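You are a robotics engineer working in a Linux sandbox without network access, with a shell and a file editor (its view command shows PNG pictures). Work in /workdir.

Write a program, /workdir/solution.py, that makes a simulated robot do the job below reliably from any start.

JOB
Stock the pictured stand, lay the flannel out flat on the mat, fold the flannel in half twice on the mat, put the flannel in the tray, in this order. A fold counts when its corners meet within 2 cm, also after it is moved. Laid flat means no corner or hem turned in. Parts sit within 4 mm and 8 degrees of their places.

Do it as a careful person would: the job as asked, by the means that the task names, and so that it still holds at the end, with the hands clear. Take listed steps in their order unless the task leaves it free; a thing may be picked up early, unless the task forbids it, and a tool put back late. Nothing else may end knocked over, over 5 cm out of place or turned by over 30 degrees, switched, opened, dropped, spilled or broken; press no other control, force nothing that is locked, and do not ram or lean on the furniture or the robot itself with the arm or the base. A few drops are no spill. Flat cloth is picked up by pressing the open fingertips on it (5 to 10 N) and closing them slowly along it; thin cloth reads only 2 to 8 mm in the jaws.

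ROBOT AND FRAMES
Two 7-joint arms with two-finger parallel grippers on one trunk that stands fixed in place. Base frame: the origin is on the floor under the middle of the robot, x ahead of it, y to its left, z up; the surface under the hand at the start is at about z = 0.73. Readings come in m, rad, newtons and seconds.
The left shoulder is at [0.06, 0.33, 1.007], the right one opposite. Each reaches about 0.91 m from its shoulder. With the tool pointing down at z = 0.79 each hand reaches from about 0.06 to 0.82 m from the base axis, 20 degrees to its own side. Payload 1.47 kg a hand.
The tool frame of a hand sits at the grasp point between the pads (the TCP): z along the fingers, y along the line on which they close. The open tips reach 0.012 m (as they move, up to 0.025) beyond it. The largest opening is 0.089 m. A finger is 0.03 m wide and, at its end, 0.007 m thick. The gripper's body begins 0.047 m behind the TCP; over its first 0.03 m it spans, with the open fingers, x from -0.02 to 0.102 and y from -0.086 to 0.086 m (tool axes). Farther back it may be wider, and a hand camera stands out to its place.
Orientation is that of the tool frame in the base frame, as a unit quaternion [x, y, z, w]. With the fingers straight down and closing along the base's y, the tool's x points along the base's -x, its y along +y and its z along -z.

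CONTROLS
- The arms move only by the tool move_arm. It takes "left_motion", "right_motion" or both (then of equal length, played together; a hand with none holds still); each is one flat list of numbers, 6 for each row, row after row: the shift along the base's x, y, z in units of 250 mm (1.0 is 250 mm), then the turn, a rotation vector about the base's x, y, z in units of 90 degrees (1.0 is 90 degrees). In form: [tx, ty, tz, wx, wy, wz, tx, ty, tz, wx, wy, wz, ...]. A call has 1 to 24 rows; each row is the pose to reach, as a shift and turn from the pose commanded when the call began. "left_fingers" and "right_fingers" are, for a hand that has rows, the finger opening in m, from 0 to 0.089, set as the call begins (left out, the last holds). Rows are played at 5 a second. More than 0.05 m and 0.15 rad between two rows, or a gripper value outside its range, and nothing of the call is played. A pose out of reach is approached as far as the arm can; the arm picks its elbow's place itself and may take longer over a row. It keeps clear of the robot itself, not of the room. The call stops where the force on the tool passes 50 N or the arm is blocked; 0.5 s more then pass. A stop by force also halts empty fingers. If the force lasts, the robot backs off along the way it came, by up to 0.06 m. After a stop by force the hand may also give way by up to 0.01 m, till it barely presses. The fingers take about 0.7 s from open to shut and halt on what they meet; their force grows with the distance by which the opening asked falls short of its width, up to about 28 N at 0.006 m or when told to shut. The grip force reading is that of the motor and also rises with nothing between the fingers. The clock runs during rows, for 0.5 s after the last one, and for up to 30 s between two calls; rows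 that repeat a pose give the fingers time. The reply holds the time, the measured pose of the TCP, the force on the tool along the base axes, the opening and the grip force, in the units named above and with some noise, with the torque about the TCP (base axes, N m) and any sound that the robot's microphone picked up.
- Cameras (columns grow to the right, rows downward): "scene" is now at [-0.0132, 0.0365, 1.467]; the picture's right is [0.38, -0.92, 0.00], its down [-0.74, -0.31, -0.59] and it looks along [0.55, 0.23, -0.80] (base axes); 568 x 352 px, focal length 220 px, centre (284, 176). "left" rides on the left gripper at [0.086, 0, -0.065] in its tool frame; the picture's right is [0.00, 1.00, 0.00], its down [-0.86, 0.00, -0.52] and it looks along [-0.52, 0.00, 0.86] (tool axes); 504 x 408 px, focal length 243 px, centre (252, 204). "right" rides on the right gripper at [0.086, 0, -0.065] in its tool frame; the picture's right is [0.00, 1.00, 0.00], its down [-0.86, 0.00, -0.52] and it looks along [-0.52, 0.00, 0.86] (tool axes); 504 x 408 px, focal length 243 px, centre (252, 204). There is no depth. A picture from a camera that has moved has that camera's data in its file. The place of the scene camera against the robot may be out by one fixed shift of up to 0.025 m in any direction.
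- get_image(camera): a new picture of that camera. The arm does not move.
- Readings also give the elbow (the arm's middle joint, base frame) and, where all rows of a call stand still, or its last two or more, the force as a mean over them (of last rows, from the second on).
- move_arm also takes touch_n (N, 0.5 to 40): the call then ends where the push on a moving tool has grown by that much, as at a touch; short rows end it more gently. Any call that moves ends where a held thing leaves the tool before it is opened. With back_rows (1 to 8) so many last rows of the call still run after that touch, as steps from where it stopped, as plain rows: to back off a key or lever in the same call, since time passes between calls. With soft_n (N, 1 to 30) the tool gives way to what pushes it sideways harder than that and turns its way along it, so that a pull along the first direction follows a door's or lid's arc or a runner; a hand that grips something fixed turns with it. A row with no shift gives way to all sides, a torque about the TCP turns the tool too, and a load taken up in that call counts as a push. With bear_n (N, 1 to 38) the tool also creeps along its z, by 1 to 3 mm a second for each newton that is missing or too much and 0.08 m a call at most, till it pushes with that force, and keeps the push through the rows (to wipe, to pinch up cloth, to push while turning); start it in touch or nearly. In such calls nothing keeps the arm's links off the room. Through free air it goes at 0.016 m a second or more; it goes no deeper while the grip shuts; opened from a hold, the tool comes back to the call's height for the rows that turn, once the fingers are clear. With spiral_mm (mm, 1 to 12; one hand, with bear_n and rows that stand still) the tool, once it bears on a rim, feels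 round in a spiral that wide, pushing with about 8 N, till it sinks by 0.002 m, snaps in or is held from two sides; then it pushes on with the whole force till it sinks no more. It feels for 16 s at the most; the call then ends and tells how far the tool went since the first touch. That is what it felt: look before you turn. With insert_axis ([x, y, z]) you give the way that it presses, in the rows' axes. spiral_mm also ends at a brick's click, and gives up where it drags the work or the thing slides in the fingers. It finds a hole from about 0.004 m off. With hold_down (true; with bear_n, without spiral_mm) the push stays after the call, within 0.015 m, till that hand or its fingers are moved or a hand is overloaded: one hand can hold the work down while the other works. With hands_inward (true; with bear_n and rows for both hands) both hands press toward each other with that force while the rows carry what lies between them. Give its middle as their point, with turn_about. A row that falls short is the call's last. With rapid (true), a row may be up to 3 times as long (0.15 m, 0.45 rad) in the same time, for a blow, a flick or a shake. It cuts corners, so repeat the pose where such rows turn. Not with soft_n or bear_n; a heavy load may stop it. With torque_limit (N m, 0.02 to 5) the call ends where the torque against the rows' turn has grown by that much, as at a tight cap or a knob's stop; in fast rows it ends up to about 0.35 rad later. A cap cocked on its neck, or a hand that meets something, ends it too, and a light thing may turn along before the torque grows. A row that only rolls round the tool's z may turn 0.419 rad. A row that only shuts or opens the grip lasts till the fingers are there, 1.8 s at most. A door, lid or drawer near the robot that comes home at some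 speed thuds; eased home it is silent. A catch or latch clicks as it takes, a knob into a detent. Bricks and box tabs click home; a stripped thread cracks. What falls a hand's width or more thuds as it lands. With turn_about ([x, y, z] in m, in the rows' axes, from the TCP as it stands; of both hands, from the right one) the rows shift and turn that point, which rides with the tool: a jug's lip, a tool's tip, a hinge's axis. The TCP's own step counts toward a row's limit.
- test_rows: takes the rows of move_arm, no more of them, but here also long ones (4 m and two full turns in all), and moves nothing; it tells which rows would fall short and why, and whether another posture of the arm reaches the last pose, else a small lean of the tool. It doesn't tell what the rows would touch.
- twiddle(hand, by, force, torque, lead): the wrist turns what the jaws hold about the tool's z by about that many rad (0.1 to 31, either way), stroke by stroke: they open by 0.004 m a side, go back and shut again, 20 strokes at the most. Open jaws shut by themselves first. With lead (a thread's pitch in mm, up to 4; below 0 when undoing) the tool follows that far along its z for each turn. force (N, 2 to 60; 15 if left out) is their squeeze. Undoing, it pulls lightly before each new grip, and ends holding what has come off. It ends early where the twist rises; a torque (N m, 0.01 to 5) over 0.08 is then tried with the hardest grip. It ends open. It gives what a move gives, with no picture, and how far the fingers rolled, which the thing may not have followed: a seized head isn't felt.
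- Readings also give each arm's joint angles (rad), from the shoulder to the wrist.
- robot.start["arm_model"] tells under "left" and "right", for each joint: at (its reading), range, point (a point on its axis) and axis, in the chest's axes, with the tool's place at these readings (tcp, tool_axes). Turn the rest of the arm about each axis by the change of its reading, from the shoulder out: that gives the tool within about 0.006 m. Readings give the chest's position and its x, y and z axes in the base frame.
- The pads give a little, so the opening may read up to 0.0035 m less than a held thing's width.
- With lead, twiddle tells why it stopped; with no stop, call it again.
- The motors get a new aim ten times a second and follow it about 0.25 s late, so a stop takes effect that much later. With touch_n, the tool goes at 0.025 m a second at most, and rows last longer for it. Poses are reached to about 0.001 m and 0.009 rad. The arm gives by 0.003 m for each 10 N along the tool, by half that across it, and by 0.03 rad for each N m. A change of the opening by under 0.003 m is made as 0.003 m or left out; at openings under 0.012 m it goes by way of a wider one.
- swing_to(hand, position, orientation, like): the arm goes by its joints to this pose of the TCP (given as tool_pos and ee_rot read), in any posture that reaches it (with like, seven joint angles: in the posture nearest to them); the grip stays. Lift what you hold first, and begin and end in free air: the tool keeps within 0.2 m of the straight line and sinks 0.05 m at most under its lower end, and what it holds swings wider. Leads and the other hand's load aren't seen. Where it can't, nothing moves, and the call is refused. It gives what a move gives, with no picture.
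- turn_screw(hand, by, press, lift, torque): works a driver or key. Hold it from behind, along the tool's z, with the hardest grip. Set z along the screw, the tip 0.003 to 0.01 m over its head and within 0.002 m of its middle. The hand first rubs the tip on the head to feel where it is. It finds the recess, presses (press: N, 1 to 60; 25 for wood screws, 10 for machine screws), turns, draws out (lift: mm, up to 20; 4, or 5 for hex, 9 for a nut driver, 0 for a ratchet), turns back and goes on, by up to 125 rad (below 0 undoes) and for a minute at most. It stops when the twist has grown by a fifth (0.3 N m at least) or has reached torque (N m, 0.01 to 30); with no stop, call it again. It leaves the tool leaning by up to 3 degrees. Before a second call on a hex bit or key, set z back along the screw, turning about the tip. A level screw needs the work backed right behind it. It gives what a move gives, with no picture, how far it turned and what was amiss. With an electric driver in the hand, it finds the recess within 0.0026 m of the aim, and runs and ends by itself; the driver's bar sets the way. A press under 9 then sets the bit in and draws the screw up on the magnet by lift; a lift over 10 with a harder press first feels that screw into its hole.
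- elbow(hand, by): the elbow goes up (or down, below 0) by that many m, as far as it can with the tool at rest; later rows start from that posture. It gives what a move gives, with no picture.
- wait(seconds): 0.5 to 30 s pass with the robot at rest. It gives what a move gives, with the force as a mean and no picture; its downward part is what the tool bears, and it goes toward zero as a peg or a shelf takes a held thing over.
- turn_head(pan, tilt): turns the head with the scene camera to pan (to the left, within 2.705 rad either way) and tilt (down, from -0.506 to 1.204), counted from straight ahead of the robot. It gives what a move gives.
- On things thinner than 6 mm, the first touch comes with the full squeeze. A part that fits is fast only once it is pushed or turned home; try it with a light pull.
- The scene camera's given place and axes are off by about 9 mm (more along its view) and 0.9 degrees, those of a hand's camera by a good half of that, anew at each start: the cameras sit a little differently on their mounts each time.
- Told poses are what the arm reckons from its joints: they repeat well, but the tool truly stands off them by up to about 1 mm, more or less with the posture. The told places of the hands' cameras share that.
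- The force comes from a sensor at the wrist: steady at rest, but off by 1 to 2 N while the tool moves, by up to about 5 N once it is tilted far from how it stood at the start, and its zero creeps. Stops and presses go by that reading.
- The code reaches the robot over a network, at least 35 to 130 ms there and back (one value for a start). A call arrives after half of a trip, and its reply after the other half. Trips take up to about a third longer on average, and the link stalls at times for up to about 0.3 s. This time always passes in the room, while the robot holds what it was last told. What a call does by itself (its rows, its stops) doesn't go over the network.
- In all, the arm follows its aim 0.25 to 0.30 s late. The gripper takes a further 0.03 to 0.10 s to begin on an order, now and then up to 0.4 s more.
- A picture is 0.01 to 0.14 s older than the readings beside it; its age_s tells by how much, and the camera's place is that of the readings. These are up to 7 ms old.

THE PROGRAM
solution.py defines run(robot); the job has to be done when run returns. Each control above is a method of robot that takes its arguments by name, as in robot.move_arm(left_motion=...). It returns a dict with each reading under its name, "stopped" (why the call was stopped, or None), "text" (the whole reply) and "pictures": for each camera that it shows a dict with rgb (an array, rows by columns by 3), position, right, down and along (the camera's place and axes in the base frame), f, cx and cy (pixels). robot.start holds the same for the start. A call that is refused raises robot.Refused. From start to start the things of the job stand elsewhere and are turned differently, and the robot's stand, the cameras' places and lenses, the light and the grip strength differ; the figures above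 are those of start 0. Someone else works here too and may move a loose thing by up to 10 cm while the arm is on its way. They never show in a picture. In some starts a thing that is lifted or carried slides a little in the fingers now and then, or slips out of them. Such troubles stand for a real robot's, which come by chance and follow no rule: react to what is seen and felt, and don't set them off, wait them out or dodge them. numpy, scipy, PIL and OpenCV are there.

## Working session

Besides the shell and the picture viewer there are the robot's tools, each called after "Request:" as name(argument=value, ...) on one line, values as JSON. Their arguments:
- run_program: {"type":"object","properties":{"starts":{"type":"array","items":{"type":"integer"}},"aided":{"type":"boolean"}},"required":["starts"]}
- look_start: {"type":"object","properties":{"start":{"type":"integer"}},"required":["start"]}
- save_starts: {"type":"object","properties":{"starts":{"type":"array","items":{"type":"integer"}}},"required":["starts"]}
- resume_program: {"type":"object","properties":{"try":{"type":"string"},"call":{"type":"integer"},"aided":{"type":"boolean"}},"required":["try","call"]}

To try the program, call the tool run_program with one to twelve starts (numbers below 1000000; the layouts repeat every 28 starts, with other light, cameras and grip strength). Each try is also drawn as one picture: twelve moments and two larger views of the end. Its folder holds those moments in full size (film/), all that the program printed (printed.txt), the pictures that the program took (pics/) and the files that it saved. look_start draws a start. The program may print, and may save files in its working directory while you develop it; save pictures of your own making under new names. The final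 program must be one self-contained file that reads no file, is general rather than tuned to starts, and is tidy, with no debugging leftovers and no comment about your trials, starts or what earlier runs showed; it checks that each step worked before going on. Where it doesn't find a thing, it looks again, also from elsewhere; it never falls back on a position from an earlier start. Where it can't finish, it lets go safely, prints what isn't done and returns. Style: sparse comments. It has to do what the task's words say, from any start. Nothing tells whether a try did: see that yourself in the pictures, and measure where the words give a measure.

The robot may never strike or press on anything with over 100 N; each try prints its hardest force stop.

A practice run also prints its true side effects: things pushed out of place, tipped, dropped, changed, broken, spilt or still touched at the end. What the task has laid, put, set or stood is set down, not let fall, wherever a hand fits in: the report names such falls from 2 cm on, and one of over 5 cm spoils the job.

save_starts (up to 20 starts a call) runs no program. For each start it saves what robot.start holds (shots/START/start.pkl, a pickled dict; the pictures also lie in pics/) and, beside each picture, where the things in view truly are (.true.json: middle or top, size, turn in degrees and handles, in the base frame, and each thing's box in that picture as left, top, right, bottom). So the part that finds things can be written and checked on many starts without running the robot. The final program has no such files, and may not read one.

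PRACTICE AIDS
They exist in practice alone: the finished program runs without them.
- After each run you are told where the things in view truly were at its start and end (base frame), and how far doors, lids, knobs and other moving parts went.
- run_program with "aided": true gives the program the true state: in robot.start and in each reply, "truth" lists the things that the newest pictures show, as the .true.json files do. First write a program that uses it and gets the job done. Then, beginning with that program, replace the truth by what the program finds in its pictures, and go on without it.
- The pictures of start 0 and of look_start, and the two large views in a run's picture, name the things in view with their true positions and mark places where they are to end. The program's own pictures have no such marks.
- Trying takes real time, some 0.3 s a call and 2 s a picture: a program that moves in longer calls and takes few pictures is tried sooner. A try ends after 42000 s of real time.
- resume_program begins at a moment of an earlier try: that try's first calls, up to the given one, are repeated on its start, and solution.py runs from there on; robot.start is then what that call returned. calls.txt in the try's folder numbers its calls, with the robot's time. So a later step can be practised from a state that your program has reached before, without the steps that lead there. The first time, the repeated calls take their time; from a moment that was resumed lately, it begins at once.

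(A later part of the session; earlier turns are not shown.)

```bash
cd /workdir; cat src/40_outline.py src/45_room.py; cat dev/devtools.py dev/lab.py dev/exp_l9.py dev/exp_l6.py dev/exp_c3.py dev/exp_c2.py dev/build.sh
```

```text
# ---------------------------------------------------------------- seeing the flannel

Tip = namedtuple("Tip", "p index angle ways")


def purple(view):
    """Above 0 where a pixel has the flannel's colour."""
    _, red, green = view.tones.transpose(2, 0, 1)
    return np.minimum(red - green - 0.4, 3 * np.minimum(-green - 0.1, red + 0.03))


def crossing(first, second):
    """Where the lines through two runs of points cross."""
    normals = [np.linalg.svd(points - points.mean(0))[2][1] for points in (first, second)]
    return np.linalg.lstsq(normals, [normal @ points.mean(0) for normal, points in zip(normals, (first, second))], rcond=None)[0]


class Outline:
    """The flannel's outline on the table as one picture shows it, counter-clockwise."""
    STEP = 0.002

    def __init__(self, view, middle, size, height):
        self.view, self.plan = view, Plan(middle, size, 0.0012, TABLE + height)
        image, seen = self.plan.draw(view, purple(view))
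        labels, count = ndimage.label(ndimage.binary_opening((image > 0) & seen, iterations=1))
        sizes = np.bincount(labels.ravel(), minlength=2)[1:]
        self.mask = ndimage.binary_fill_holes(labels == np.argmax(sizes) + 1)
        self.area, self.tips = self.mask.sum() * self.plan.cell ** 2, []
        self.found = self.whole = self.area > 0.0008
        if self.found:
            self.trace(cv2.distanceTransform(np.pad(seen[1:-1, 1:-1], 1).astype(np.uint8), cv2.DIST_L2, 3) * self.plan.cell)

    def trace(self, margin):
        pixels = max(cv2.findContours(self.mask.astype(np.uint8), cv2.RETR_EXTERNAL, cv2.CHAIN_APPROX_NONE)[0], key=len)[:, 0]
        points = ndimage.gaussian_filter1d(self.plan.place(pixels), 1.0, axis=0, mode="wrap")
        points = points if cv2.contourArea(points.astype(np.float32), True) > 0 else points[::-1]
        run = vec(0, np.cumsum(norm(np.roll(points, -1, 0) - points)))
        self.points = np.column_stack([np.interp(np.arange(0, run[-1], self.STEP), run, vec(column, column[0])) for column in points.T])
        self.inside = self.plan.places[self.mask][::7]
        self.middle = self.inside.mean(0)
        open_view = sample(margin, self.plan.pixel(self.points)[None])[0] > 0.005
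        self.whole = open_view.all()
        ahead, behind = (np.roll(self.points, -k, 0) - self.points for k in (14, -14))
        angles = (angle_of(behind.T) - angle_of(ahead.T)) % (2 * PI)
        sharpest = (angles == ndimage.minimum_filter1d(angles, 15, mode="wrap")) & ndimage.minimum_filter1d(open_view, 15, mode="wrap")
        self.tips = [self.tip_at(index, angles[index]) for index in np.flatnonzero(sharpest & (angles < 2.5))]

    def tip_at(self, index, angle):
        legs = {side: self.points[(index + side * np.arange(3, 18)) % len(self.points)] for side in (1, -1)}
        p, sharp = self.points[index], crossing(*legs.values())
        p = sharp if norm(sharp - p) < 0.005 else p
        return Tip(p, index, angle, {side: unit(leg[6:].mean(0) - p) for side, leg in legs.items()})

    def covers(self, place):
        return sample(self.mask.astype(np.uint8), self.plan.pixel(place)[None, None])[0, 0] > 0

    @cached_property
    def box(self):
        """The corners of the smallest rectangle round the outline: near left, near right, far right, far left."""
        corners = cv2.boxPoints(cv2.minAreaRect(self.points.astype(np.float32))).astype(float)
        corners = corners[np.argsort(angle_of((corners - self.middle).T))]
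        return np.roll(corners, -np.argmax([unit(corners[k] - corners[(k + 1) % 4]) @ heading(1.4) for k in range(4)]), 0)

    @cached_property
    def corners(self):
        return np.array([self.tip_at(np.argmin(norm(self.points - corner)), PI / 2).p for corner in self.box])

    @property
    def size(self):
        """The width and the length of that rectangle, as the robot faces it."""
        return norm(self.box[1:3] - self.box[:2])

    def unevenness(self):
        """By how much the outline falls short of the flat flannel's, in m."""
        sides, diagonals = norm(np.roll(self.corners, -1, 0) - self.corners), norm(self.corners[:2] - self.corners[2:])
        return max(SIDE - sides.min(), 1.414 * SIDE - diagonals.mean(), SIDE - self.area / SIDE)

    def is_rectangle(self, width, length):
        return np.abs(self.size - [width, length]).max() < 0.024 and self.area > 0.86 * self.size.prod()

    def nearest(self, place, toward):
        """Where the line from a place toward another crosses the outline."""
        way = unit(toward - place)
        return place + way * ((self.points[np.argmin(norm(self.points - place))] - place) @ way)

    def outermost(self, place, way):
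        """The point of the outline near a place that sticks out most along a way."""
        offsets = self.points - place
        return self.points[np.argmax(offsets @ way - 8 * norm(offsets) ** 2)]

    def unmoved(self, views):
        """Whether new pictures show each side of the outline where it was."""
        ahead = np.roll(self.points, -4, 0) - np.roll(self.points, 4, 0)
        inward = 0.008 * left_of(ahead.T).T / norm(ahead)[:, None]
        seen, agrees = np.zeros((2, len(ahead)), bool)
        for view in views:
            inner, outer = (view.project(np.insert(self.points + side * inward, 2, self.plan.z, 1)) for side in (1, -1))
            shown = view.shows(inner) & view.shows(outer)
            seen |= shown
            agrees |= shown & (sample(purple(view), inner[None])[0] > 0) & (sample(purple(view), outer[None])[0] < 0)
        sides = [seen & (inward @ unit(a - b) > 0.006) for a, b in zip(self.box, np.roll(self.box, 1, 0))]
        dbg("unmoved", [(side.sum(), agrees[side].sum()) for side in sides])
        return all(agrees[side].mean() > 0.4 for side in sides if side.sum() > 20)

    def tip_near(self, place, into):
        """The nearest tip from which the cloth lies the way into; None if there is none."""
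        tips = [tip for tip in self.tips if norm(tip.p - place) < 0.03 and tip.angle < 2.2 and unit(tip.ways[1] + tip.ways[-1]) @ unit(into) > 0.6]
        return min(tips, key=lambda tip: norm(tip.p - place)).p if tips else None

    def hems(self):
        """Pairs of tips that may be the two ends of a hem, the likeliest first, each with a cost."""
        found, count, spread = [], len(self.points), rises(self.area / SIDE ** 2, 0.35, 0.7)
        for a, b in itertools.permutations(self.tips, 2):
            length = norm(b.p - a.p)
            if (b.index - a.index) % count < 0.55 * count and 0.1 < length < SIDE + 0.02:
                outside = np.mean((self.inside - a.p) @ left_of(unit(b.p - a.p)) < -0.004)
                blunt = sum(2 * rises(tip.angle, 1.7, 2.5) + 0.8 * abs(tip.angle - 0.6 - spread) for tip in (a, b))
                found.append((blunt + 14 * outside + abs(SIDE - length) * (4 + 14 * spread) + 25 * max(0, 0.16 - length), a, b))
        return sorted(found, key=lambda hem: hem[0])


# ---------------------------------------------------------------- making room on the mat

def footprint(thing):
    return thing.point(grid(np.linspace(-1, 1, 9), np.linspace(-1, 1, 9), [0]) * thing.shape.size / 2)


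def shifted(thing, shift, turn):
    return Thing(thing.shape, thing.p + vec(shift, 0), turned(turn) * thing.rot)


def tray_heading(tray):
    """The one of the tray's two ways along which the wrists can lay the flannel in."""
    return wrap(tray.yaw, -0.25, PI / 2)


class Clearer:
    """Slides the tray and the leaflet off the mat, by less than would put them out of place."""
    MOST_SHIFT = 0.042

    def __init__(self, bench):
        self.bench, self.rig = bench, bench.rig

    def find_tray(self):
        bench, place = self.bench, self.bench[TRAY].p
        for attempt in range(4):
            views = [bench.view_of("right", place, 0.33 + 0.03 * attempt, yaw - attempt, 0.15) for yaw in (-1.6, -0.5)[:1 + (attempt > 0)]]
            tray = find_level(TRAY, views, place, np.arange(0, PI / 2, 0.04))
            dbg("tray", tray.score, against_truth(tray))
            if tray.score > 0.4 and norm(tray.p - place) < 0.04:
                return bench.note(tray)
            place = tray.p if tray.score > 0.3 else place
        return bench[TRAY]

    def find_leaflet(self):
        bench, front = self.bench, self.bench[LEAFLET].point([-0.12, 0, 0])[:2]
        bench.park("right")
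        leaflet = find_leaflet([bench.view_of("left", front + [0, y], 0.34, -PI / 2, 0.1) for y in (-0.08, 0.08)])
        dbg("leaflet", leaflet.score, against_truth(leaflet), leaflet.p, leaflet.yaw)
        return bench.note(leaflet)

    def tray_goal(self, tray):
        """Where the tray is least in the way and well turned; None if it is good enough where it is."""
        def cost(place):
            hull = footprint(place)
            crowding = max(0, self.bench[MAT].inset(hull).max()) + max(0, 0.01 - self.bench[LEAFLET].distance(hull).min())
            return crowding + 0.2 * max(0, abs(tray_heading(place) + 0.25) - 0.4)

        goals = [(shifted(tray, (0, -shift), turn), 0.1 * shift + 0.01 * abs(turn))
                 for shift, turn in grid(np.linspace(0, self.MOST_SHIFT, 5), np.linspace(-0.4, 0.4, 17))]
        goal = min(goals, key=lambda option: cost(option[0]) + option[1])[0]
        return goal if cost(goal) < cost(tray) - 0.012 else None

    def slide_tray(self, tray, goal):
        """Takes the tray by its rim and slides it."""
        rig, bench, options = self.rig, self.bench, []
        for side, flip in grid(np.arange(4) * PI / 2, (-PI / 2, PI / 2)):
            rim = vec(heading(side) * (TRAY.size[0] / 2 - 0.003), -0.001)
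            yaw = wrap(tray.yaw + side + flip, azimuth("right", tray.point(rim)) - PI)
            poses = [Pose.by_point(place.point(rim), yaw + wrap(place.yaw - tray.yaw)) for place in (tray, goal)]
            if all(within_reach("right", pose) and bench.hand_room(pose, 0.04, 0, skip=[TRAY]) > 0 for pose in poses):
                options.append((heading(tray.yaw + side) @ [0.3, 1] + 0.1 * abs(yaw - rig.aim["right"].yaw), poses))
        if not options:
            return
        start, end = min(options, key=lambda option: option[0])[1]
        if not bench.travel("right", start.moved(0.04 * UP), fingers=0.035):
            return
        seen = fit(tray, [rig.look("right")], (6, 4, 3, 2), LEVEL)
        dbg("tray again", seen.score, seen.p - tray.p, "goal", goal.p - tray.p, goal.yaw - tray.yaw)
        if seen.score > 0.3 and norm(seen.p - tray.p) < 0.008 and rig.go("right", start, step=0.005, rest=1, touch_n=6):
            rig.stay("right", 2, fingers=0.014)
            rig.stay("right", 2, fingers=0)
            dbg("tray grip", rig.gap("right"), rig.force("right"))
            if rig.gap("right") > 0.001:
                rig.go("right", end, step=0.004, rest=2, touch_n=15)
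            dbg("tray slid", rig.gap("right"), rig.force("right"), rig.pose("right").p - end.p)
            rig.stay("right", 3, fingers=0.03)
        rig.go("right", rig.pose("right").moved(0.05 * UP), step=0.02, rest=1)

    def pusher(self, hand, start, end):
        """Poses before and after a push on the leaflet's front in which only the fingertips touch it."""
        bench, way = self.bench, heading(self.bench[LEAFLET].yaw)
        body = hand_points(0.0, 0.0)[hand_points(0.0, 0.0)[:, 2] < -0.03]
        for lean, turn in sorted(grid((0.2, 0.35, 0.5), np.arange(-1.6, 1.7, 0.4)), key=lambda pair: pair[0] + 0.2 * abs(pair[1])):
            yaw = wrap(angle_of(way) + turn, azimuth(hand, start) - PI)
            tips = vec(way, 0) * (0.015 * abs(np.cos(turn)) + 0.007 * abs(np.sin(turn)))
            before, touching, after = (Pose.by_point(place - tips, yaw, lean * way) for place in (start - vec(0.02 * way, 0), start, end))
            if within_reach(hand, before) and within_reach(hand, after) and bench.room(touching.point(body)) > 0:
                return before, after
        return None

    def push_leaflet(self):
        """Pushes the leaflet back and square with the fingertips of both hands, low on its front."""
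        rig, bench = self.rig, self.bench
        if bench[MAT].inset(footprint(bench[LEAFLET])).max() < 0.003:
            return
        leaflet = self.find_leaflet()
        turn = np.clip(-leaflet.yaw, -0.3, 0.3)
        goal = shifted(leaflet, 0.039 * heading(leaflet.yaw + turn / 2), turn)
        pushes = {hand: self.pusher(hand, *(place.point([-0.0855, side, -0.1025]) for place in (leaflet, goal)))
                  for hand, side in zip(HANDS, (0.13, -0.13))}
        dbg("pushes", [push and (push[0].p, push[0].yaw, push[0].lean) for push in pushes.values()])
        if all(pushes.values()) and all(bench.travel(hand, pushes[hand][0], fingers=0) for hand in HANDS):
            rig.move({hand: [pushes[hand][1]] for hand in HANDS}, step=0.004, rest=1, touch_n=18)
            dbg("pushed", rig.now["stopped"], rig.force("left"), rig.force("right"))
            rig.move({hand: [rig.aim[hand].moved([-0.03, 0, 0.08])] for hand in HANDS}, step=0.02)
            self.find_leaflet()

    def run(self):
        self.bench.park("left")
        for _ in range(2):
            tray = self.find_tray()
            goal = self.tray_goal(tray)
            if goal is None:
                break
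            self.slide_tray(tray, goal)
            after = self.find_tray()
            if norm(after.p - tray.p) > 0.004 or abs(wrap(after.yaw - tray.yaw, 0, PI / 2)) > 0.05:
                break
        self.push_leaflet()

# ---- development only
import builtins, os, pickle, time
np.set_printoptions(precision=4, suppress=True, linewidth=200)
START = int(os.getcwd().split('start')[-1].split('_')[0]) if 'start' in os.getcwd() else 0
_log = open('log.txt', 'w') if 'runs' in os.getcwd() else None
def print(*a):
    builtins.print(*a, file=_log, flush=True)
TRUTH = {}
class Spy:
    """Logs calls and saves pictures."""
    STD = ('tool_pos', 'ee_rot', 'wrist_force', 'moment', 'finger_gap', 'finger_force', 'joint angles', 'elbow:', 'mean force', 'joints allow', 'chest', 'head pan', 'stops so far')
    def __init__(s, robot):
        s.r = robot; s.start = robot.start; s.Refused = robot.Refused; s.n = 0; s.last = robot.start; s.calls = open('trace.txt', 'w')
        TRUTH.update({t['name']: t for t in robot.start.get('truth', [])})
    def __getattr__(s, name):
        def call(**k):
            import sys
            f = sys._getframe(1); chain = []
            while f and len(chain) < 6:
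                if f.f_code.co_name not in ('play', 'move', 'go', 'stay', 'look', '<module>', '<dictcomp>', '<listcomp>'): chain.append(f.f_code.co_name)
                if f.f_code.co_name == 'run': break
                f = f.f_back
            r = getattr(s.r, name)(**k); s.n += 1
            TRUTH.update({t['name']: t for t in r.get('truth', [])})
            extra = [l for l in r['text'].split('\n') if not l.startswith('t:') and not any(x in l[:32] for x in s.STD) and l != 'taken']
            if name == 'get_image':
                p = r['pictures'][k['camera']]
                pickle.dump({**p, 'truth': {t['name']: t for t in r.get('truth', [])}, 'state': {a: b for a, b in s.last.items() if a not in ('pictures', 'truth', 'text')}, 'by': chain}, open('p%03d_%s_%s.pkl' % (s.n, k['camera'], chain[0]), 'wb'))
                line = k['camera']
            elif 't' in r:
                s.last = r
                line = 't=%.1f ' % r['t'] + str({a: b for a, b in k.items() if 'motion' not in a})
                for h in HANDS:
                    if h + '_motion' in k or k.get('hand') == h:
                        line += ' | %s %s F%s g%s/%s J%s' % (h[0], r[h + '_tool_pos'], r.get(h + '_mean force', r[h + '_wrist_force']), r[h + '_finger_gap'], r[h + '_finger_force'], np.round(r[h + '_joint angles'], 1).tolist())
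            else: line = ''
            s.calls.write('%d %s %s %s %s\n' % (s.n, '<'.join(chain[:3]), name, line, extra or '')); s.calls.flush()
            if name != 'test_rows' and any(('out of reach' in l or 'passed its limit' in l or 'blocked' in l) for l in extra): print('!!', s.n, chain[:2], str(extra)[:200])
            return r
        return call

NAMES = {'stand': 'polishing stand', 'tin': 'wax tin', 'lid': 'wax tin lid', 'block': 'buffing block', 'rouge': 'rouge bar', 'board': 'polishing board'}
def against_truth(t):
    T = TRUTH.get(NAMES.get(t.shape.name, t.shape.name))
    if not T: return ''
    return '[%s t%.1f/%d%s]' % (((t.p - T.get('centre', T.get('top'))) * 1000).round(1), np.degrees(t.tilt), T.get('tilt', 0),
                                '' if t.shape.form == 'disc' else ' y%.1f' % wrap(np.degrees(t.yaw) - T['yaw'], 0, 90))
def errors(bench):
    return '\n'.join('%s %.2f %s' % (s.name, t.score, against_truth(t)) for s, t in bench.things.items())
def cloth_truth():
    t = TRUTH.get('flannel')
    if not t: return ''
    c = np.array(t['own_corners']); worst = 1000 * max(norm(a - b) for a in c for b in c)
    pairs = sorted(1000 * norm(c[i] - c[j]) for i in range(4) for j in range(i))[:2]
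    return 'open %s top %s %s own %s' % (t['lies_open'], t['top_z'], 'ALL %.0f' % worst if worst < 90 else 'PAIRS %.0f %.0f' % tuple(pairs) if pairs[1] < 60 else '', ' '.join('%d,%d,%d' % tuple(np.round((np.array(c) - [0, 0, .73]) * 1000)) for c in t['own_corners']))
dbg = print
def dbg_look(folder, tag, hands=None):
    if not TRUTH: return
    def call():
        for h in (hands or sorted(folder.holding) or HANDS): folder.rig.look(h)
    call.__code__ = call.__code__.replace(co_name='dbg' + tag)
    call()
    print(tag, cloth_truth(), [folder.rig.pose(h).point([0, 0, .0255]) for h in sorted(folder.holding)], [folder.rig.gap(h) for h in sorted(folder.holding)])
def corner_truth(p):
    t = TRUTH.get('flannel')
    if not t: return ''
    c = np.array(t['own_corners']); k = np.argmin(norm(c[:, :2] - p))
    return 'c%d%s' % (k, np.round((c[k] - vec(p, TABLE)) * 1000).astype(int).tolist())

import re, glob
RUN = int(os.path.basename(os.getcwd())[:3])
def lab(robot, source):
    rig = Rig(Spy(robot)); bench = Bench(rig)
    t = open('/workdir/runs/%s/log.txt' % source).read()
    for h, x in zip(HANDS, re.findall(r"array\((\[[^]]*\])\)", t[t.index('wall'):].split('\n')[0])): rig.mount[h] = np.array(eval(x))
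    T = {}
    for f in sorted(glob.glob('/workdir/runs/%s/p*.pkl' % source)): T.update(pickle.load(open(f, 'rb'))['truth'])
    def th(shape, t, dy=0): return Thing(shape, np.array(t.get('centre', t.get('top')), float), turned(np.radians(t['yaw'] + dy)))
    bench.note(th(MAT, T['mat'], 90)); bench.note(th(TRAY, T['tray'])); bench.note(th(LEAFLET, T['leaflet'], 90))
    bench.note(th(BOARD, T['polishing board'], 90)); bench.note(th(STAND, T['polishing stand']))
    bench.wall = bench[MAT].p[1] + 0.6
    print('wall', 0.6, rig.mount)
    return rig, bench
def corners(): return np.array(TRUTH['flannel']['own_corners'])
def snap(rig, tag, hands=HANDS):
    def call():
        for h in hands: rig.look(h)
    call.__code__ = call.__code__.replace(co_name='dbg' + tag)
    call()
    out = []
    for h in hands:
        q = rig.pose(h); tips = q.point([0, 0, tip_reach(rig.gap(h))])
        out.append('%s %s F%.1f Mx%.2f g%.1f' % (h[0], np.round((tips - TABLE * UP) * 1000, 1), rig.force(h)[2], q.rot.inv().apply(rig.now[h + '_moment'])[0], rig.gap(h) * 1000))
    print('%-7s' % tag, 't%.0f' % rig.now['t'], ' | '.join(out), cloth_truth()[10:])
def shift(rig, v, hands=HANDS, **o):
    return rig.move({h: [rig.aim[h].moved(np.asarray(v, float))] for h in hands}, **o)

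def run(robot):
    rig, bench = lab(robot, '019_start7'); f = Folder(bench); f.place = vec(.436, .23)
    zl, pitch, g0, g1, force = {41: (.035, 0, .04, .028, 6), 42: (.05, 0, .032, .026, 6), 43: (.042, 0, .036, .026, 6), 44: (.028, 0, .044, .028, 6), 37: (.035, 0, .044, .02, 6), 38: (.05, 0, .036, .016, 6), 39: (.05, 0, .052, .026, 6), 40: (.05, -.3, .044, .028, 4)}[RUN]
    X = .4355; yaws = {'left': -PI / 2, 'right': -1.5 * PI}; ys = {'left': .303, 'right': .163}
    pose = lambda h, z, dy=0, lean=0: Pose.by_point((X, ys[h] + dy, TABLE + z), yaws[h], (0, lean))
    bench.park('left')
    bench.travel('right', pose('right', .06), fingers=g0)
    bench.travel('left', pose('left', .03), fingers=.052)
    rig.go('left', pose('left', .005 - .0255 + tip_reach(.052)), step=.012, rest=1)
    rig.stay('left', 7, bear_n=8)
    for opening in np.linspace(.052, .026, 4)[1:]: rig.stay('left', 1, fingers=opening, bear_n=8)
    shift(rig, [0, 0, .0075], ['left'], rest=1); rig.stay('left', 1, fingers=0)
    rig.go('left', pose('left', zl, 0, pitch), step=.008, rest=2); snap(rig, 'b0', ['right'])
    rig.go('right', pose('right', .006 - .0255 + tip_reach(g0)), step=.012, rest=1)
    rig.stay('right', 6, bear_n=force); snap(rig, 'b1', ['right'])
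    for opening in np.linspace(g0, g1, round((g0 - g1) / .008) + 1)[1:]: rig.stay('right', 1, fingers=opening, bear_n=force)
    snap(rig, 'b2', ['right'])
    shift(rig, [0, 0, .005 + .00065 * force], ['right'], rest=1); rig.stay('right', 1, fingers=0); snap(rig, 'b3', ['right'])
    rig.move({'left': [pose('left', .19)], 'right': [pose('right', .19, -.005)]}, step=.02, rest=2); snap(rig, 'b4')
    print('hang', np.round(1000 * norm(corners() - f.tips('right'))))

def run(robot):
    rig, bench = lab(robot, '019_start7'); f = Folder(bench); f.place = vec(.436, .23)
    bench.lowest = TABLE + .13
    f.second_fold(f.look(.35, STRIP.top)); f.let_go()
    o = f.look(.28, PACKET.top)
    if o.is_rectangle(SIDE / 2, SIDE / 2):
        f.stow(o); f.let_go(); print(f.is_stowed(f.look(.3, PACKET.top)))

_run = run
class Capped(Spy):
    def __getattr__(s, name):
        if s.last['t'] > 1000: raise Trouble('time cap')
        return Spy.__getattr__(s, name)
_survey = Bench.survey
def _told(bench):
    _survey(bench)
    print(errors(bench), '\nwall', bench.wall - bench[MAT].p[1], bench.rig.mount)
Bench.survey = _told
_stock = Stocker.run
def _stocked(self):
    _stock(self); print('STOCKED t=%.0f' % self.rig.now['t'])
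Stocker.run = _stocked
def run(robot):
    spy = Capped(robot)
    _run(spy)
    builtins.print('end t=%.0f' % spy.last['t'], cloth_truth())

def probe(rig, bench):
    """Free-air reach tests."""
    bench.park('right')
    rig.go('left', Pose((.35, .33, .87), -PI / 2), rest=2)
    for y in (.2, .27, .33, .39, .45):
        print('left', y, [[int(rig.can_play({'left': [Pose.by_point((x, y, .74), -PI / 2, (lean, 0))]})) for x in (.2, .22, .24, .26, .28)] for lean in (-.3, -.15, 0, .1)])
    rig.move({'left': [Pose((.58, .1, .9), -PI)], 'right': [Pose((.28, .05, .9), 0.0)]}, rest=2)
    for y in (.2, .27, .31, .35, .39, .42):
        f = Hands(bench)
        r, c = f.routes({'left': [Stop(vec(.58, y), .11, -PI)], 'right': [Stop(vec(.27, y), .11, 0.0)]}, vec(0, 1))
        ok = rig.move(r, step=.02, rest=2, touch_n=6)
        print('cross', y, c, ok, r['right'][0].lean, rig.pose('right').p - r['right'][0].p, rig.now['left_elbow'], rig.now['right_elbow'], rig.force('right'))
        rig.robot.get_image(camera='scene')

def run(robot):
    rig = Rig(Spy(robot)); bench = Bench(rig)
    try:
        bench.survey()
        print(errors(bench), '\nwall', bench.wall - bench[MAT].p[1], rig.mount)
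        if START == 20:
            return probe(rig, bench)
        if START // 28 % 2:
            Stocker(bench).run()
        Folder(bench).run()
        print('DONE', rig.now['t'])
    except Exception:
        import traceback; print(traceback.format_exc()[-400:])
#!/bin/bash
# build.sh -> final program (dbg lines stripped);  build.sh exp.py -> dev program
cd /workdir
if [ -z "$1" ]; then cat src/*.py | grep -vE '^\s*dbg(_look)?\(' > solution.py; else cat src/*.py dev/devtools.py "$@" > solution.py; fi
python3 -c "import ast;ast.parse(open('solution.py').read())"
```

```bash
cd /workdir; cat src/30_stand.py
```

```text
# ---------------------------------------------------------------- stocking the stand

Grasp = namedtuple("Grasp", "pose width cost")
SURE = 0.6
LID_RISE = 0.005


def grasps(thing):
    """Ways of taking a thing by two opposite sides."""
    axes, size = thing.rot.as_matrix().T, thing.shape.size
    upper = np.argmax(np.abs(axes[:, 2]))
    top = axes[upper] * np.sign(axes[upper, 2])
    if thing.shape.form != "disc":
        sides = [(sign * axes[k], size[k]) for k in range(3) for sign in (-1, 1) if k != upper and size[k] < OPEN]
    elif upper == 2:
        sides = [(thing.rot.apply(vec(heading(a), 0)), size[0]) for a in np.arange(24) * PI / 12]
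    else:
        top = unit(UP - axes[2] * axes[2, 2])
        sides = [(sign * np.cross(top, axes[2]), size[0]) for sign in (-1, 1)]
    pitches = (0, -0.2, 0.2, -0.4, 0.4) + ((-0.7, 0.7, -0.95, 0.95) if upper != 2 else ())
    depths = [depth for depth in (0.024, 0.02, 0.016, 0.012, 0.0085, 0.006, 0.003) if 0.1 * size[upper] < depth < size[upper]]
    sides = [(across, width, 0.6 * abs(across[2])) for across, width in sides] + [
        (unit(across * [1, 1, 0]), width, 1 + 5 * abs(across[2])) for across, width in sides if 0.05 < abs(across[2]) < 0.35]
    for (across, width, cost), pitch, depth in itertools.product(sides, pitches, depths):
        along = Rot.from_rotvec(across * pitch).apply(-unit(top - across * (top @ across)))
        p = thing.p + top * (size[upper] / 2 - depth) - along * tip_reach(width)
        pose = Pose.of(p, Rot.from_matrix(np.column_stack([np.cross(across, along), across, along])), azimuth("left", p) - PI)
        yield Grasp(pose, width, cost + 2 * abs(pitch) + 1.2 * np.log(depths[0] / depth))


def gripped(thing, pose):
    """A thing in the tool's frame, once the pads have squared it up."""
    held = thing.inside(pose)
    axes = held.rot.as_matrix().T
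    across = axes[np.argmax(np.abs(axes[:, 1]))]
    if thing.shape.form == "disc":
        across = unit([0, 1, 0] - axes[2] * axes[2, 1])
    return Thing(thing.shape, held.p * [1, 0, 1], Rot.from_rotvec(np.cross(across, [0, np.sign(across[1]), 0])) * held.rot)


def twins(thing):
    """The turns in which a thing takes up the same room."""
    count = 24 if thing.shape.form == "disc" else {STAND: 1, BLOCK: 2, ROUGE: 4}[thing.shape]
    flips = [Rot.identity()] + ([Rot.from_rotvec([PI, 0, 0])] if thing.shape is ROUGE else [])
    return [Thing(thing.shape, thing.p, thing.rot * turned(2 * PI * k / count) * flip) for k in range(count) for flip in flips]


def carrying(held, target):
    """The tool pose that brings a held thing to a target."""
    rot = target.rot * held.rot.inv()
    p = target.p - rot.apply(held.p)
    return Pose.of(p, rot, azimuth("left", p) - PI)


def slant_between(a, b):
    return np.arccos(min(1.0, abs(a.axis @ b.axis) if a.shape is ROUGE else a.axis @ b.axis))


class Stocker:
    """Puts the parts into the stand with the left hand."""

    def __init__(self, bench):
        self.bench, self.rig, self.seated = bench, bench.rig, {}
        self.held, self.width, self.shunned = None, 0.0, []

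    # ---- seeing

    def note_stand(self, stand):
        self.bench.note(stand)
        for part in self.seated.values():
            self.bench.note(part.carried_by(stand))

    def seat(self, shape):
        """Where a part belongs."""
        if shape is LID:
            tin = self.bench[TIN]
            return Thing(LID, tin.point(UP * ((TIN.size[2] - LID.size[2]) / 2 + LID_RISE)), self.bench[STAND].rot)
        z = STAND.size[2] / 2 - POCKET_DEPTH + shape.size[2] / 2
        return Thing(shape, (POCKET_X[shape.name], 0, z), Rot.identity()).carried_by(self.bench[STAND])

    def close_views(self, place, height):
        yaw = self.rig.aim["left"].yaw
        turn = 1.1 if yaw - azimuth("left", place) < -2.6 else -1.1
        return [self.bench.view_of("left", place, height, yaw + extra, 0.4) for extra in (0, turn)]

    def search(self, shape, views, middle, size):
        if shape is STAND:
            return find_stand(views, middle, size)
        others = [self.bench[other] for other in self.seated if other is not shape]
        return find_part(shape, [view.without(others) for view in views], middle, size)

    def inspect(self, shape):
        """Finds a thing afresh from close by; where it is gone, looks for it from higher up and from other sides."""
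        bench, place = self.bench, self.bench[shape].p
        for attempt in range(6):
            views = self.close_views(place, 0.25 if shape is STAND else 0.2)
            thing = self.search(shape, views, place, 0.34)
            dbg("inspect", shape.name, thing.score, against_truth(thing))
            if thing.score > SURE and norm((thing.p - place)[:2]) < 0.045:
                self.note_stand(thing) if shape is STAND else bench.note(thing)
                return thing, views
            if thing.score <= SURE:
                spots = [place[:2]] + [bench[BOARD].p[:2] + [x, y - 0.1 * (attempt // 2)] for x, y in ((0.1, 0), (-0.08, 0))]
                views = [bench.view_of("left", spot, 0.34, -0.5 - k - attempt % 3, 0.2) for k, spot in enumerate(spots)]
                thing = self.search(shape, views, bench[BOARD].p - [0, 0.1 * (attempt // 2), 0], 0.7)
            place = thing.p
        raise Trouble(f"the {shape.name} was not found")

    def in_hand(self, view):
        """Measures how the held thing sits in the fingers; False if it is not seen there."""
        pose, view = self.rig.pose("left"), view.masked(view.blank())
        tool = np.kron(np.eye(2), pose.rot.as_matrix())
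        trust = tool @ np.diag([2e5, 2e5, 2e5, 3e4, 50, 3e4]) @ tool.T
        best = fit(self.held.carried_by(pose), [view], (5, 4, 3, 2, 2, 1.5), trust)
        if best.score < 0.75:
            slides = [Thing(self.held.shape, self.held.p + [x, 0, z], Rot.from_rotvec([0, pitch, 0]) * self.held.rot)
                      for x, z, pitch in grid((-0.005, 0, 0.005), (0, 0.005, 0.01), (-0.3, -0.15, 0, 0.15, 0.3))]
            other = best_of(fit(slide.carried_by(pose), [view], (8, 6, 4, 3, 2, 1.5), trust) for slide in slides)
            best = other if other.score > best.score + 0.05 else best
        dbg("in hand", best.shape.name, best.score, (best.inside(pose).p - self.held.p) * 1000, against_truth(best))
        if best.score > 0.45:
            self.held = best.inside(pose)
        return best.score > 0.45

    def check_stand(self, view):
        """Measures the stand again; False if it is no longer about there."""
        load = [self.held.carried_by(self.rig.pose("left"))] if self.held else []
        view = view.without(load + [self.bench[shape] for shape in self.seated])
        stand = fit(self.bench[STAND], [view], (8, 6, 4, 3, 2, 2, 1.5), np.diag([1e3, 1e3, 1e6, 1e5, 1e5, 10]))
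        dbg("check stand", stand.score, (stand.p - self.bench[STAND].p) * 1000, against_truth(stand))
        if stand.score > SURE:
            self.note_stand(stand)
        return stand.score > SURE

    def sits(self, shape, views):
        """Whether the pictures show the top of a part where it belongs."""
        seat, others = self.seat(shape), [self.bench[other] for other in self.seated if other is not shape]
        top = Shape(shape.name, shape.form, shape.size, 0, shape.edges[shape.edges[:, 2] > (-1 if shape is LID else 0)])
        nearer = [view.without(thing for thing in others if thing.shape is not TIN and norm(thing.p - view.eye) < norm(seat.p - view.eye)) for view in views]
        seen = fit(Thing(top, seat.p, seat.rot), nearer, (5, 4, 3, 2, 1.5), np.diag([1e5, 1e5, 1e6, 3e3, 3e3, 100]))
        dbg("sits", shape.name, seen.score, (seen.p - seat.p) * 1000, np.degrees(slant_between(seen, seat)), against_truth(seat))
        return seen.score > 0.5 and norm(seen.p - seat.p) < 0.004 and slant_between(seen, seat) < 0.12

    # ---- planning

    def strain(self, pose, width, shape, play):
        """How awkward a pose with the fingers round a thing is; None if the hand does not fit or reach there."""
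        skip = [shape] + ([TIN] if shape is LID and norm(pose.p - self.bench[TIN].p) < 0.05 else [])
        gap = min(OPEN, width + play)
        if not within_reach("left", pose) or self.bench.hand_room(pose, gap, width, skip=skip) < 0:
            return None
        room = self.bench.hand_room(pose, gap, width, skip=skip + [BOARD, STAND], floor=0)
        failed = sum(norm(pose.p - other.p) < 0.02 and (pose.rot * other.rot.inv()).magnitude() < 0.35 for other in self.shunned)
        return 2 * failed + (1 - rises(room, 0, 0.015)) + (1 - rises(wrist_slack("left", pose), 0.3, 0.8)) + 2 * (1 - rises(reach_slack("left", pose), 0, 0.04))

    def placing(self, held, width, targets, start, most_lean):
        """The easiest pose that sets a held thing on one of the targets, with its cost and that target."""
        options = [(carrying(held, target), target) for target in targets]
        options = sorted(((0.25 * abs(pose.yaw - start.yaw) + 2 * norm(pose.lean), pose, target) for pose, target in options
                          if norm(pose.lean) < most_lean), key=lambda option: option[0])
        best = (np.inf, None, None)
        for cost, pose, target in options:
            if cost > best[0]:
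                break
            strain = self.strain(pose, width, held.shape, 0.01)
            if strain is not None and cost + strain < best[0]:
                best = (cost + strain, pose, target)
        return best

    def plan(self, thing, targets, most_lean):
        """The easiest grasp that also allows setting the thing on one of the targets."""
        yaw, best = self.rig.aim["left"].yaw, (np.inf, None)
        ranked = sorted((grasp._replace(cost=grasp.cost + 0.08 * abs(grasp.pose.yaw - yaw)) for grasp in grasps(thing)), key=lambda grasp: grasp.cost)
        for grasp in ranked:
            if grasp.cost > best[0]:
                break
            strain = self.strain(grasp.pose, grasp.width, thing.shape, 0.014)
            if strain is not None and grasp.cost + strain < best[0]:
                cost = grasp.cost + strain + self.placing(gripped(thing, grasp.pose), grasp.width, targets, grasp.pose, most_lean)[0]
                best = min(best, (cost, grasp), key=lambda option: option[0])
        return best[1]

    def free_places(self, shape, near):
        """A part upright in all turns on the most open spot of the board."""
        board = self.bench[BOARD]
        spots = board.point(grid(np.arange(-0.12, 0.121, 0.01), np.arange(-0.06, 0.061, 0.01), [0.005 + shape.size[2] / 2]))
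        room = np.min([thing.distance(spots) for other, thing in self.bench.things.items() if other not in (shape, BOARD, MAT)], 0)
        spot = spots[np.argmax(np.minimum(room, 0.07) - 0.1 * norm(spots - near))]
        return [twin for yaw in ([0] if shape.form == "disc" else np.arange(4) * PI / 8) for twin in twins(Thing(shape, spot, turned(yaw)))]

    def firm_place(self, stand):
        """The nearest place off the mat where the board bears the stand under all its pockets; None if it had best stay."""
        bench, board, options = self.bench, self.bench[BOARD], []
        for x, y, turn in grid(np.arange(-0.13, 0.131, 0.01), np.arange(-0.07, 0.071, 0.01), np.arange(-1.6, 1.61, 0.2)):
            place = Thing(STAND, vec(board.point([x, y, 0])[:2], BOARD_TOP + STAND.size[2] / 2), turned(stand.yaw + turn))
            shift = norm((place.p - stand.p)[:2])
            options.append((shift + 0.06 * abs(turn) + 0.04 * (shift > 0.046 or abs(turn) > 0.5), place))
        best = (self.in_the_way(stand) - 0.04 if self.is_firm(stand) else np.inf, None)
        for cost, place in sorted(options, key=lambda option: option[0]):
            if cost > best[0]:
                break
            if self.is_firm(place, 0.004):
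                hull = place.hull()
                room = min(bench[shape].distance(hull).min() for shape in PARTS)
                cost += 3 * max(0, 0.035 - room) + self.in_the_way(place)
                if room > 0.008 and cost < best[0] and self.plan(stand, [place], 0.45):
                    best = (cost, place)
        return best[1]

    def in_the_way(self, stand):
        return 6 * max(0, self.bench[MAT].inset(stand.hull()).max() - 0.012)

    def is_firm(self, stand, margin=0.0):
        feet = stand.point([(-0.08, -0.015, 0), (-0.08, 0.015, 0), (0.08, -0.01, 0), (0.08, 0.01, 0)])
        borne = self.bench[BOARD].inset(feet).min() > margin or stand.p[2] < BOARD_TOP + 0.004
        return stand.tilt < 0.03 and borne and norm((feet - SHOULDER["left"])[:, :2]).max() < 0.67 - 2 * margin

    # ---- handling

    def holds(self):
        if self.held and self.rig.gap("left") < self.width - 0.007:
            self.bench.note(self.held.carried_by(self.rig.pose("left")))
            self.held = None
        return self.held is not None

    def take(self, thing, views, grasp):
        """Grips a thing, after a last look at it from just above."""
        rig, gap = self.rig, min(OPEN, grasp.width + 0.014)
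        if not self.bench.travel("left", grasp.pose.backed(0.045), fingers=min(OPEN, gap + 0.02)):
            self.shunned.append(grasp.pose)
            return False
        view = rig.look("left")
        seen = fit(thing, [view], (6, 4, 3, 2), np.diag([1e5, 1e5, 1e7, 1e3, 1e3, 10]))
        dbg("last look", seen.score, (seen.p - thing.p) * 1000, against_truth(seen))
        if seen.score < 0.5 or norm(seen.p - thing.p) > 0.004:
            return False
        thing, held = fit(thing, views + [view], (3, 2, 1.5), RESTING if thing.level else LOOSE), thing.inside(grasp.pose)
        pose = carrying(held, thing)
        rig.go("left", pose.backed(0.028), fingers=gap, rest=2)
        if not rig.go("left", pose, step=0.004, rest=2, touch_n=5) and norm(rig.pose("left").p - pose.p) > 0.003:
            self.shunned.append(grasp.pose)
            rig.go("left", grasp.pose.backed(0.045))
            return False
        rig.stay("left", 2, fingers=grasp.width + 0.004)
        rig.stay("left", 3, fingers=grasp.width - 0.012)
        dbg("gripped", rig.gap("left"), rig.force("left"))
        if abs(rig.gap("left") - grasp.width) > 0.007:
            rig.stay("left", 2, fingers=gap)
            rig.go("left", pose.backed(0.045))
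            return False
        self.held, self.width = gripped(thing, rig.pose("left")), rig.gap("left")
        rig.go("left", pose.moved(0.012 * UP), step=0.004, rest=2)
        return self.holds()

    def release(self):
        pose = self.rig.pose("left")
        thing = self.bench.note(self.held.carried_by(pose))
        self.rig.stay("left", 3, fingers=self.width + 0.011)
        self.held = None
        self.rig.go("left", pose.backed(0.03), pose.backed(0.03).moved(0.02 * UP), step=0.012, rest=2)
        return thing

    def lower(self, pose, past):
        """Lowers the held thing toward a pose till it is borne. Returns how far above the pose it stopped."""
        self.rig.go("left", pose.moved(-past * UP), step=max(0.0013, past / 40), rest=1, touch_n=3)
        return self.rig.pose("left").p[2] - pose.p[2]

    def set_down(self, targets):
        """Sets the held thing on one of the targets, or as it is where it is if none can be reached."""
        rig = self.rig
        if self.held.shape is not STAND:
            self.in_hand(rig.look("left"))
        pose = self.placing(self.held, self.width, targets, rig.aim["left"], 1.0)[1]
        if pose is None:
            load = self.held.carried_by(rig.aim["left"])
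            shift = vec((targets[0].p - load.p)[:2], BOARD_TOP - load.hull()[:, 2].min())
            pose = rig.aim["left"].moved(shift)
        arrived = self.bench.travel("left", pose.moved(0.012 * UP), self.held)
        if self.holds():
            self.lower(pose if arrived else rig.pose("left"), 0.015 if arrived else 0.15)
            self.release()

    def let_go(self):
        """Sets whatever the hand still holds on a free spot of the board."""
        if self.holds():
            self.set_down(self.free_places(self.held.shape, self.rig.pose("left").p))

    def aim_at(self, shape):
        return self.placing(self.held, self.width, twins(self.seat(shape)), self.rig.aim["left"], 0.5)[1]

    def hover(self, shape):
        """Holds the part beside its place and measures both in one picture. Returns whether both were seen."""
        bench, pose = self.bench, self.aim_at(shape)
        if pose is None:
            return False
        spots = [pose.moved(vec(ahead * heading(pose.yaw), up)) for ahead in (0.05, 0.025, 0) for up in np.arange(0.022, 0.07, 0.006)]
        for spot in spots:
            points = spot.point(np.vstack([hand_points(round(self.width, 3), 0), self.held.hull()]))
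            if within_reach("left", spot) and bench.room(points, [shape]) > 0.006:
                bench.travel("left", spot, self.held)
                break
        if not self.holds():
            return False
        view = self.rig.look("left")
        return self.in_hand(view) and self.check_stand(view)

    def line_up(self, shape, depth):
        """Brings the part just over its place, correcting for slides. Returns the pose that seats it."""
        for attempt in range(3):
            pose, before = self.aim_at(shape), self.held
            if pose is None:
                return None
            above = pose.moved(self.bench[STAND].axis * (depth + 0.004))
            if attempt == 0:
                self.bench.travel("left", above, self.held)
            if not (self.rig.settle("left", above) and self.holds() and self.in_hand(self.rig.look("left"))):
                return None
            if norm(self.held.p - before.p) < 0.001 and slant_between(self.held, before) < 0.03:
                self.held = before
                return pose
        return None

    def insert(self, shape):
        """Sinks the held part into its pocket, or the lid onto the tin, feeling for the way in if it meets the rim."""
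        rig, depth = self.rig, LID.size[2] - LID_RISE if shape is LID else POCKET_DEPTH
        pose = self.hover(shape) and self.line_up(shape, depth)
        if not pose:
            return False
        left = self.lower(pose, 0.004)
        dbg("lowered", shape.name, left, rig.force("left"))
        if left > 0.0035:
            rig.stay("left", 2, bear_n=10, spiral_mm=4, insert_axis=(-self.bench[STAND].axis).tolist())
            left = rig.pose("left").p[2] - pose.p[2]
            dbg("spiral", left, rig.sounds)
        if left > 0.0035:
            rig.go("left", rig.pose("left").moved(0.02 * UP), step=0.005, rest=2)
            return False
        if self.holds():
            self.release()
        self.seated[shape] = self.seat(shape).inside(self.bench[STAND])
        self.note_stand(self.bench[STAND])
        view = rig.look("left")
        if self.check_stand(view) and self.sits(shape, [view]) or self.sits(shape, self.inspect(STAND)[1]):
            return True
        del self.seated[shape]
        return False

    def press_lid(self):
        """Presses the middle of the lid with the shut fingertips till it snaps home."""
        rig = self.rig
        for attempt in range(3):
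            if "snap" in rig.sounds:
                return True
            if attempt and not self.sits(LID, self.inspect(STAND)[1]):
                return False
            top, yaw = self.bench[LID].point(UP * LID.size[2] / 2), rig.aim["left"].yaw
            poses = [Pose.by_point(top, yaw + turn, lean * unit((top - SHOULDER["left"])[:2])) for lean, turn in grid((0, 0.15, 0.3), (0, 1, -1, 2, -2))]
            pose = next((pose for pose in poses if self.strain(pose, 0.0, LID, 0.0) is not None), poses[0])
            if self.bench.travel("left", pose.moved(0.015 * UP), fingers=0):
                rig.go("left", pose.moved(-0.006 * UP), step=0.002, rest=1, touch_n=4)
                dbg("lid touch", rig.pose("left").p[2] - pose.p[2])
                for force in (15, 27, 38, 38):
                    if "snap" not in rig.sounds:
                        rig.stay("left", 5, bear_n=force, insert_axis=[0, 0, -1])
                        dbg("press", force, rig.pose("left").p[2] - pose.p[2], rig.force("left"), rig.sounds)
                rig.go("left", pose.moved(0.03 * UP), step=0.01, rest=2)
        return "snap" in rig.sounds or self.sits(LID, self.inspect(STAND)[1])

    def steady_stand(self):
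        """A stand that hangs over the board's edge would rock or be in the flannel's way, so it is set further onto the board."""
        for _ in range(4):
            stand, views = self.inspect(STAND)
            place = self.firm_place(stand)
            if place is None:
                return
            dbg("moving stand", place.p - stand.p, place.yaw - stand.yaw)
            if self.take(stand, views, self.plan(stand, [place], 0.45)):
                self.set_down([place])

    def stock(self, shape):
        for _ in range(6):
            thing, views = self.inspect(shape)
            grasp = self.plan(thing, twins(self.seat(shape)), 0.45) if slant_between(thing, self.seat(shape)) < 0.7 else None
            straight_in = grasp is not None
            grasp = grasp or self.plan(thing, self.free_places(shape, thing.p), 1.0)
            if grasp is None:
                raise Trouble(f"there is no room to grip the {shape.name}")
            dbg("grasp", shape.name, straight_in, grasp.pose.p, grasp.pose.yaw, grasp.pose.lean, grasp.width, grasp.cost)
            if not self.take(thing, views, grasp):
                continue
            self.rig.sounds = ""
            if straight_in and self.insert(shape):
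                if shape is not LID or self.press_lid():
                    return
                del self.seated[LID]
            self.let_go()
            if straight_in:
                self.inspect(STAND)
        raise Trouble(f"the {shape.name} could not be put into its place")

    def run(self):
        self.steady_stand()
        for _ in range(3):
            for shape in PARTS:
                if shape not in self.seated:
                    self.stock(shape)
            views = self.inspect(STAND)[1]
            self.seated = {shape: part for shape, part in self.seated.items() if shape is TIN or self.sits(shape, views)}
            if len(self.seated) == len(PARTS):
                return
        raise Trouble("the parts do not stay in their places")
```

```bash
cd /workdir; ls runs | tail -20; cat runs/041_start7/log.txt runs/044_start7/log.txt
```

```text
035_start57
035_start59
035_start60
035_start61
035_start64
035_start65
035_start66
035_start67
035_start69
035_start70
035_start74
036_start7
037_start7
038_start7
039_start7
040_start7
041_start7
042_start7
043_start7
044_start7
wall 0.6 {'left': array([ 0.0007,  0.0063, -0.0017,  0.0035,  0.0019, -0.0011]), 'right': array([-0.0024, -0.0012,  0.0015, -0.0044,  0.0077, -0.0088])}
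b0      t295 r [435.3 162.8  60.9] F0.2 Mx0.02 g39.9 top 0.78 PAIRS 8 25 own 602,169,1 278,174,4 271,173,1 581,183,1
b1      t299 r [436.4 164.2   2.3] F4.3 Mx-0.06 g39.9 top 0.78 PAIRS 9 25 own 601,169,1 279,174,4 271,173,1 580,183,1
b2      t301 r [436.7 164.9   2.5] F7.3 Mx-0.10 g26.5 top 0.78 PAIRS 9 23 own 598,168,1 285,170,4 277,169,1 580,183,1
b3      t304 r [435.4 163.    7. ] F1.4 Mx-0.05 g4.0 top 0.78 PAIRS 9 23 own 586,161,1 291,166,4 283,164,1 571,179,1
b4      t307 l [435.1 302.7 190.1] F0.3 Mx0.04 g3.6 | r [435.  158.3 190. ] F0.1 Mx-0.03 g4.0 top 0.939 ALL 37 own 456,148,43 419,146,47 443,147,38 433,159,53
hang [149. 144. 153. 137.]
wall 0.6 {'left': array([ 0.0007,  0.0063, -0.0017,  0.0035,  0.0019, -0.0011]), 'right': array([-0.0024, -0.0012,  0.0015, -0.0044,  0.0077, -0.0088])}
b0      t294 r [435.2 162.9  61.1] F0.2 Mx0.03 g44.1 top 0.773 PAIRS 8 25 own 603,167,1 276,171,4 269,169,1 582,181,1
b1      t298 r [436.7 164.3   2.2] F4.1 Mx-0.05 g44.3 top 0.773 PAIRS 9 25 own 603,167,1 277,171,4 269,170,1 582,181,1
b2      t300 r [436.4 165.1   2.5] F7.1 Mx-0.08 g25.6 top 0.772 PAIRS 10 23 own 597,164,1 286,166,4 277,165,1 580,180,1
b3      t307 r [435.9 163.1   6.7] F1.4 Mx-0.03 g5.3 top 0.773 PAIRS 9 23 own 587,157,1 291,161,4 283,159,1 572,174,1
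b4      t310 l [434.7 303.2 190.4] F0.2 Mx0.02 g4.0 | r [435.3 158.  190.6] F0.1 Mx-0.01 g4.8 top 0.937 ALL 25 own 449,146,39 425,147,44 437,147,34 431,159,49
hang [153. 147. 157. 142.]
```

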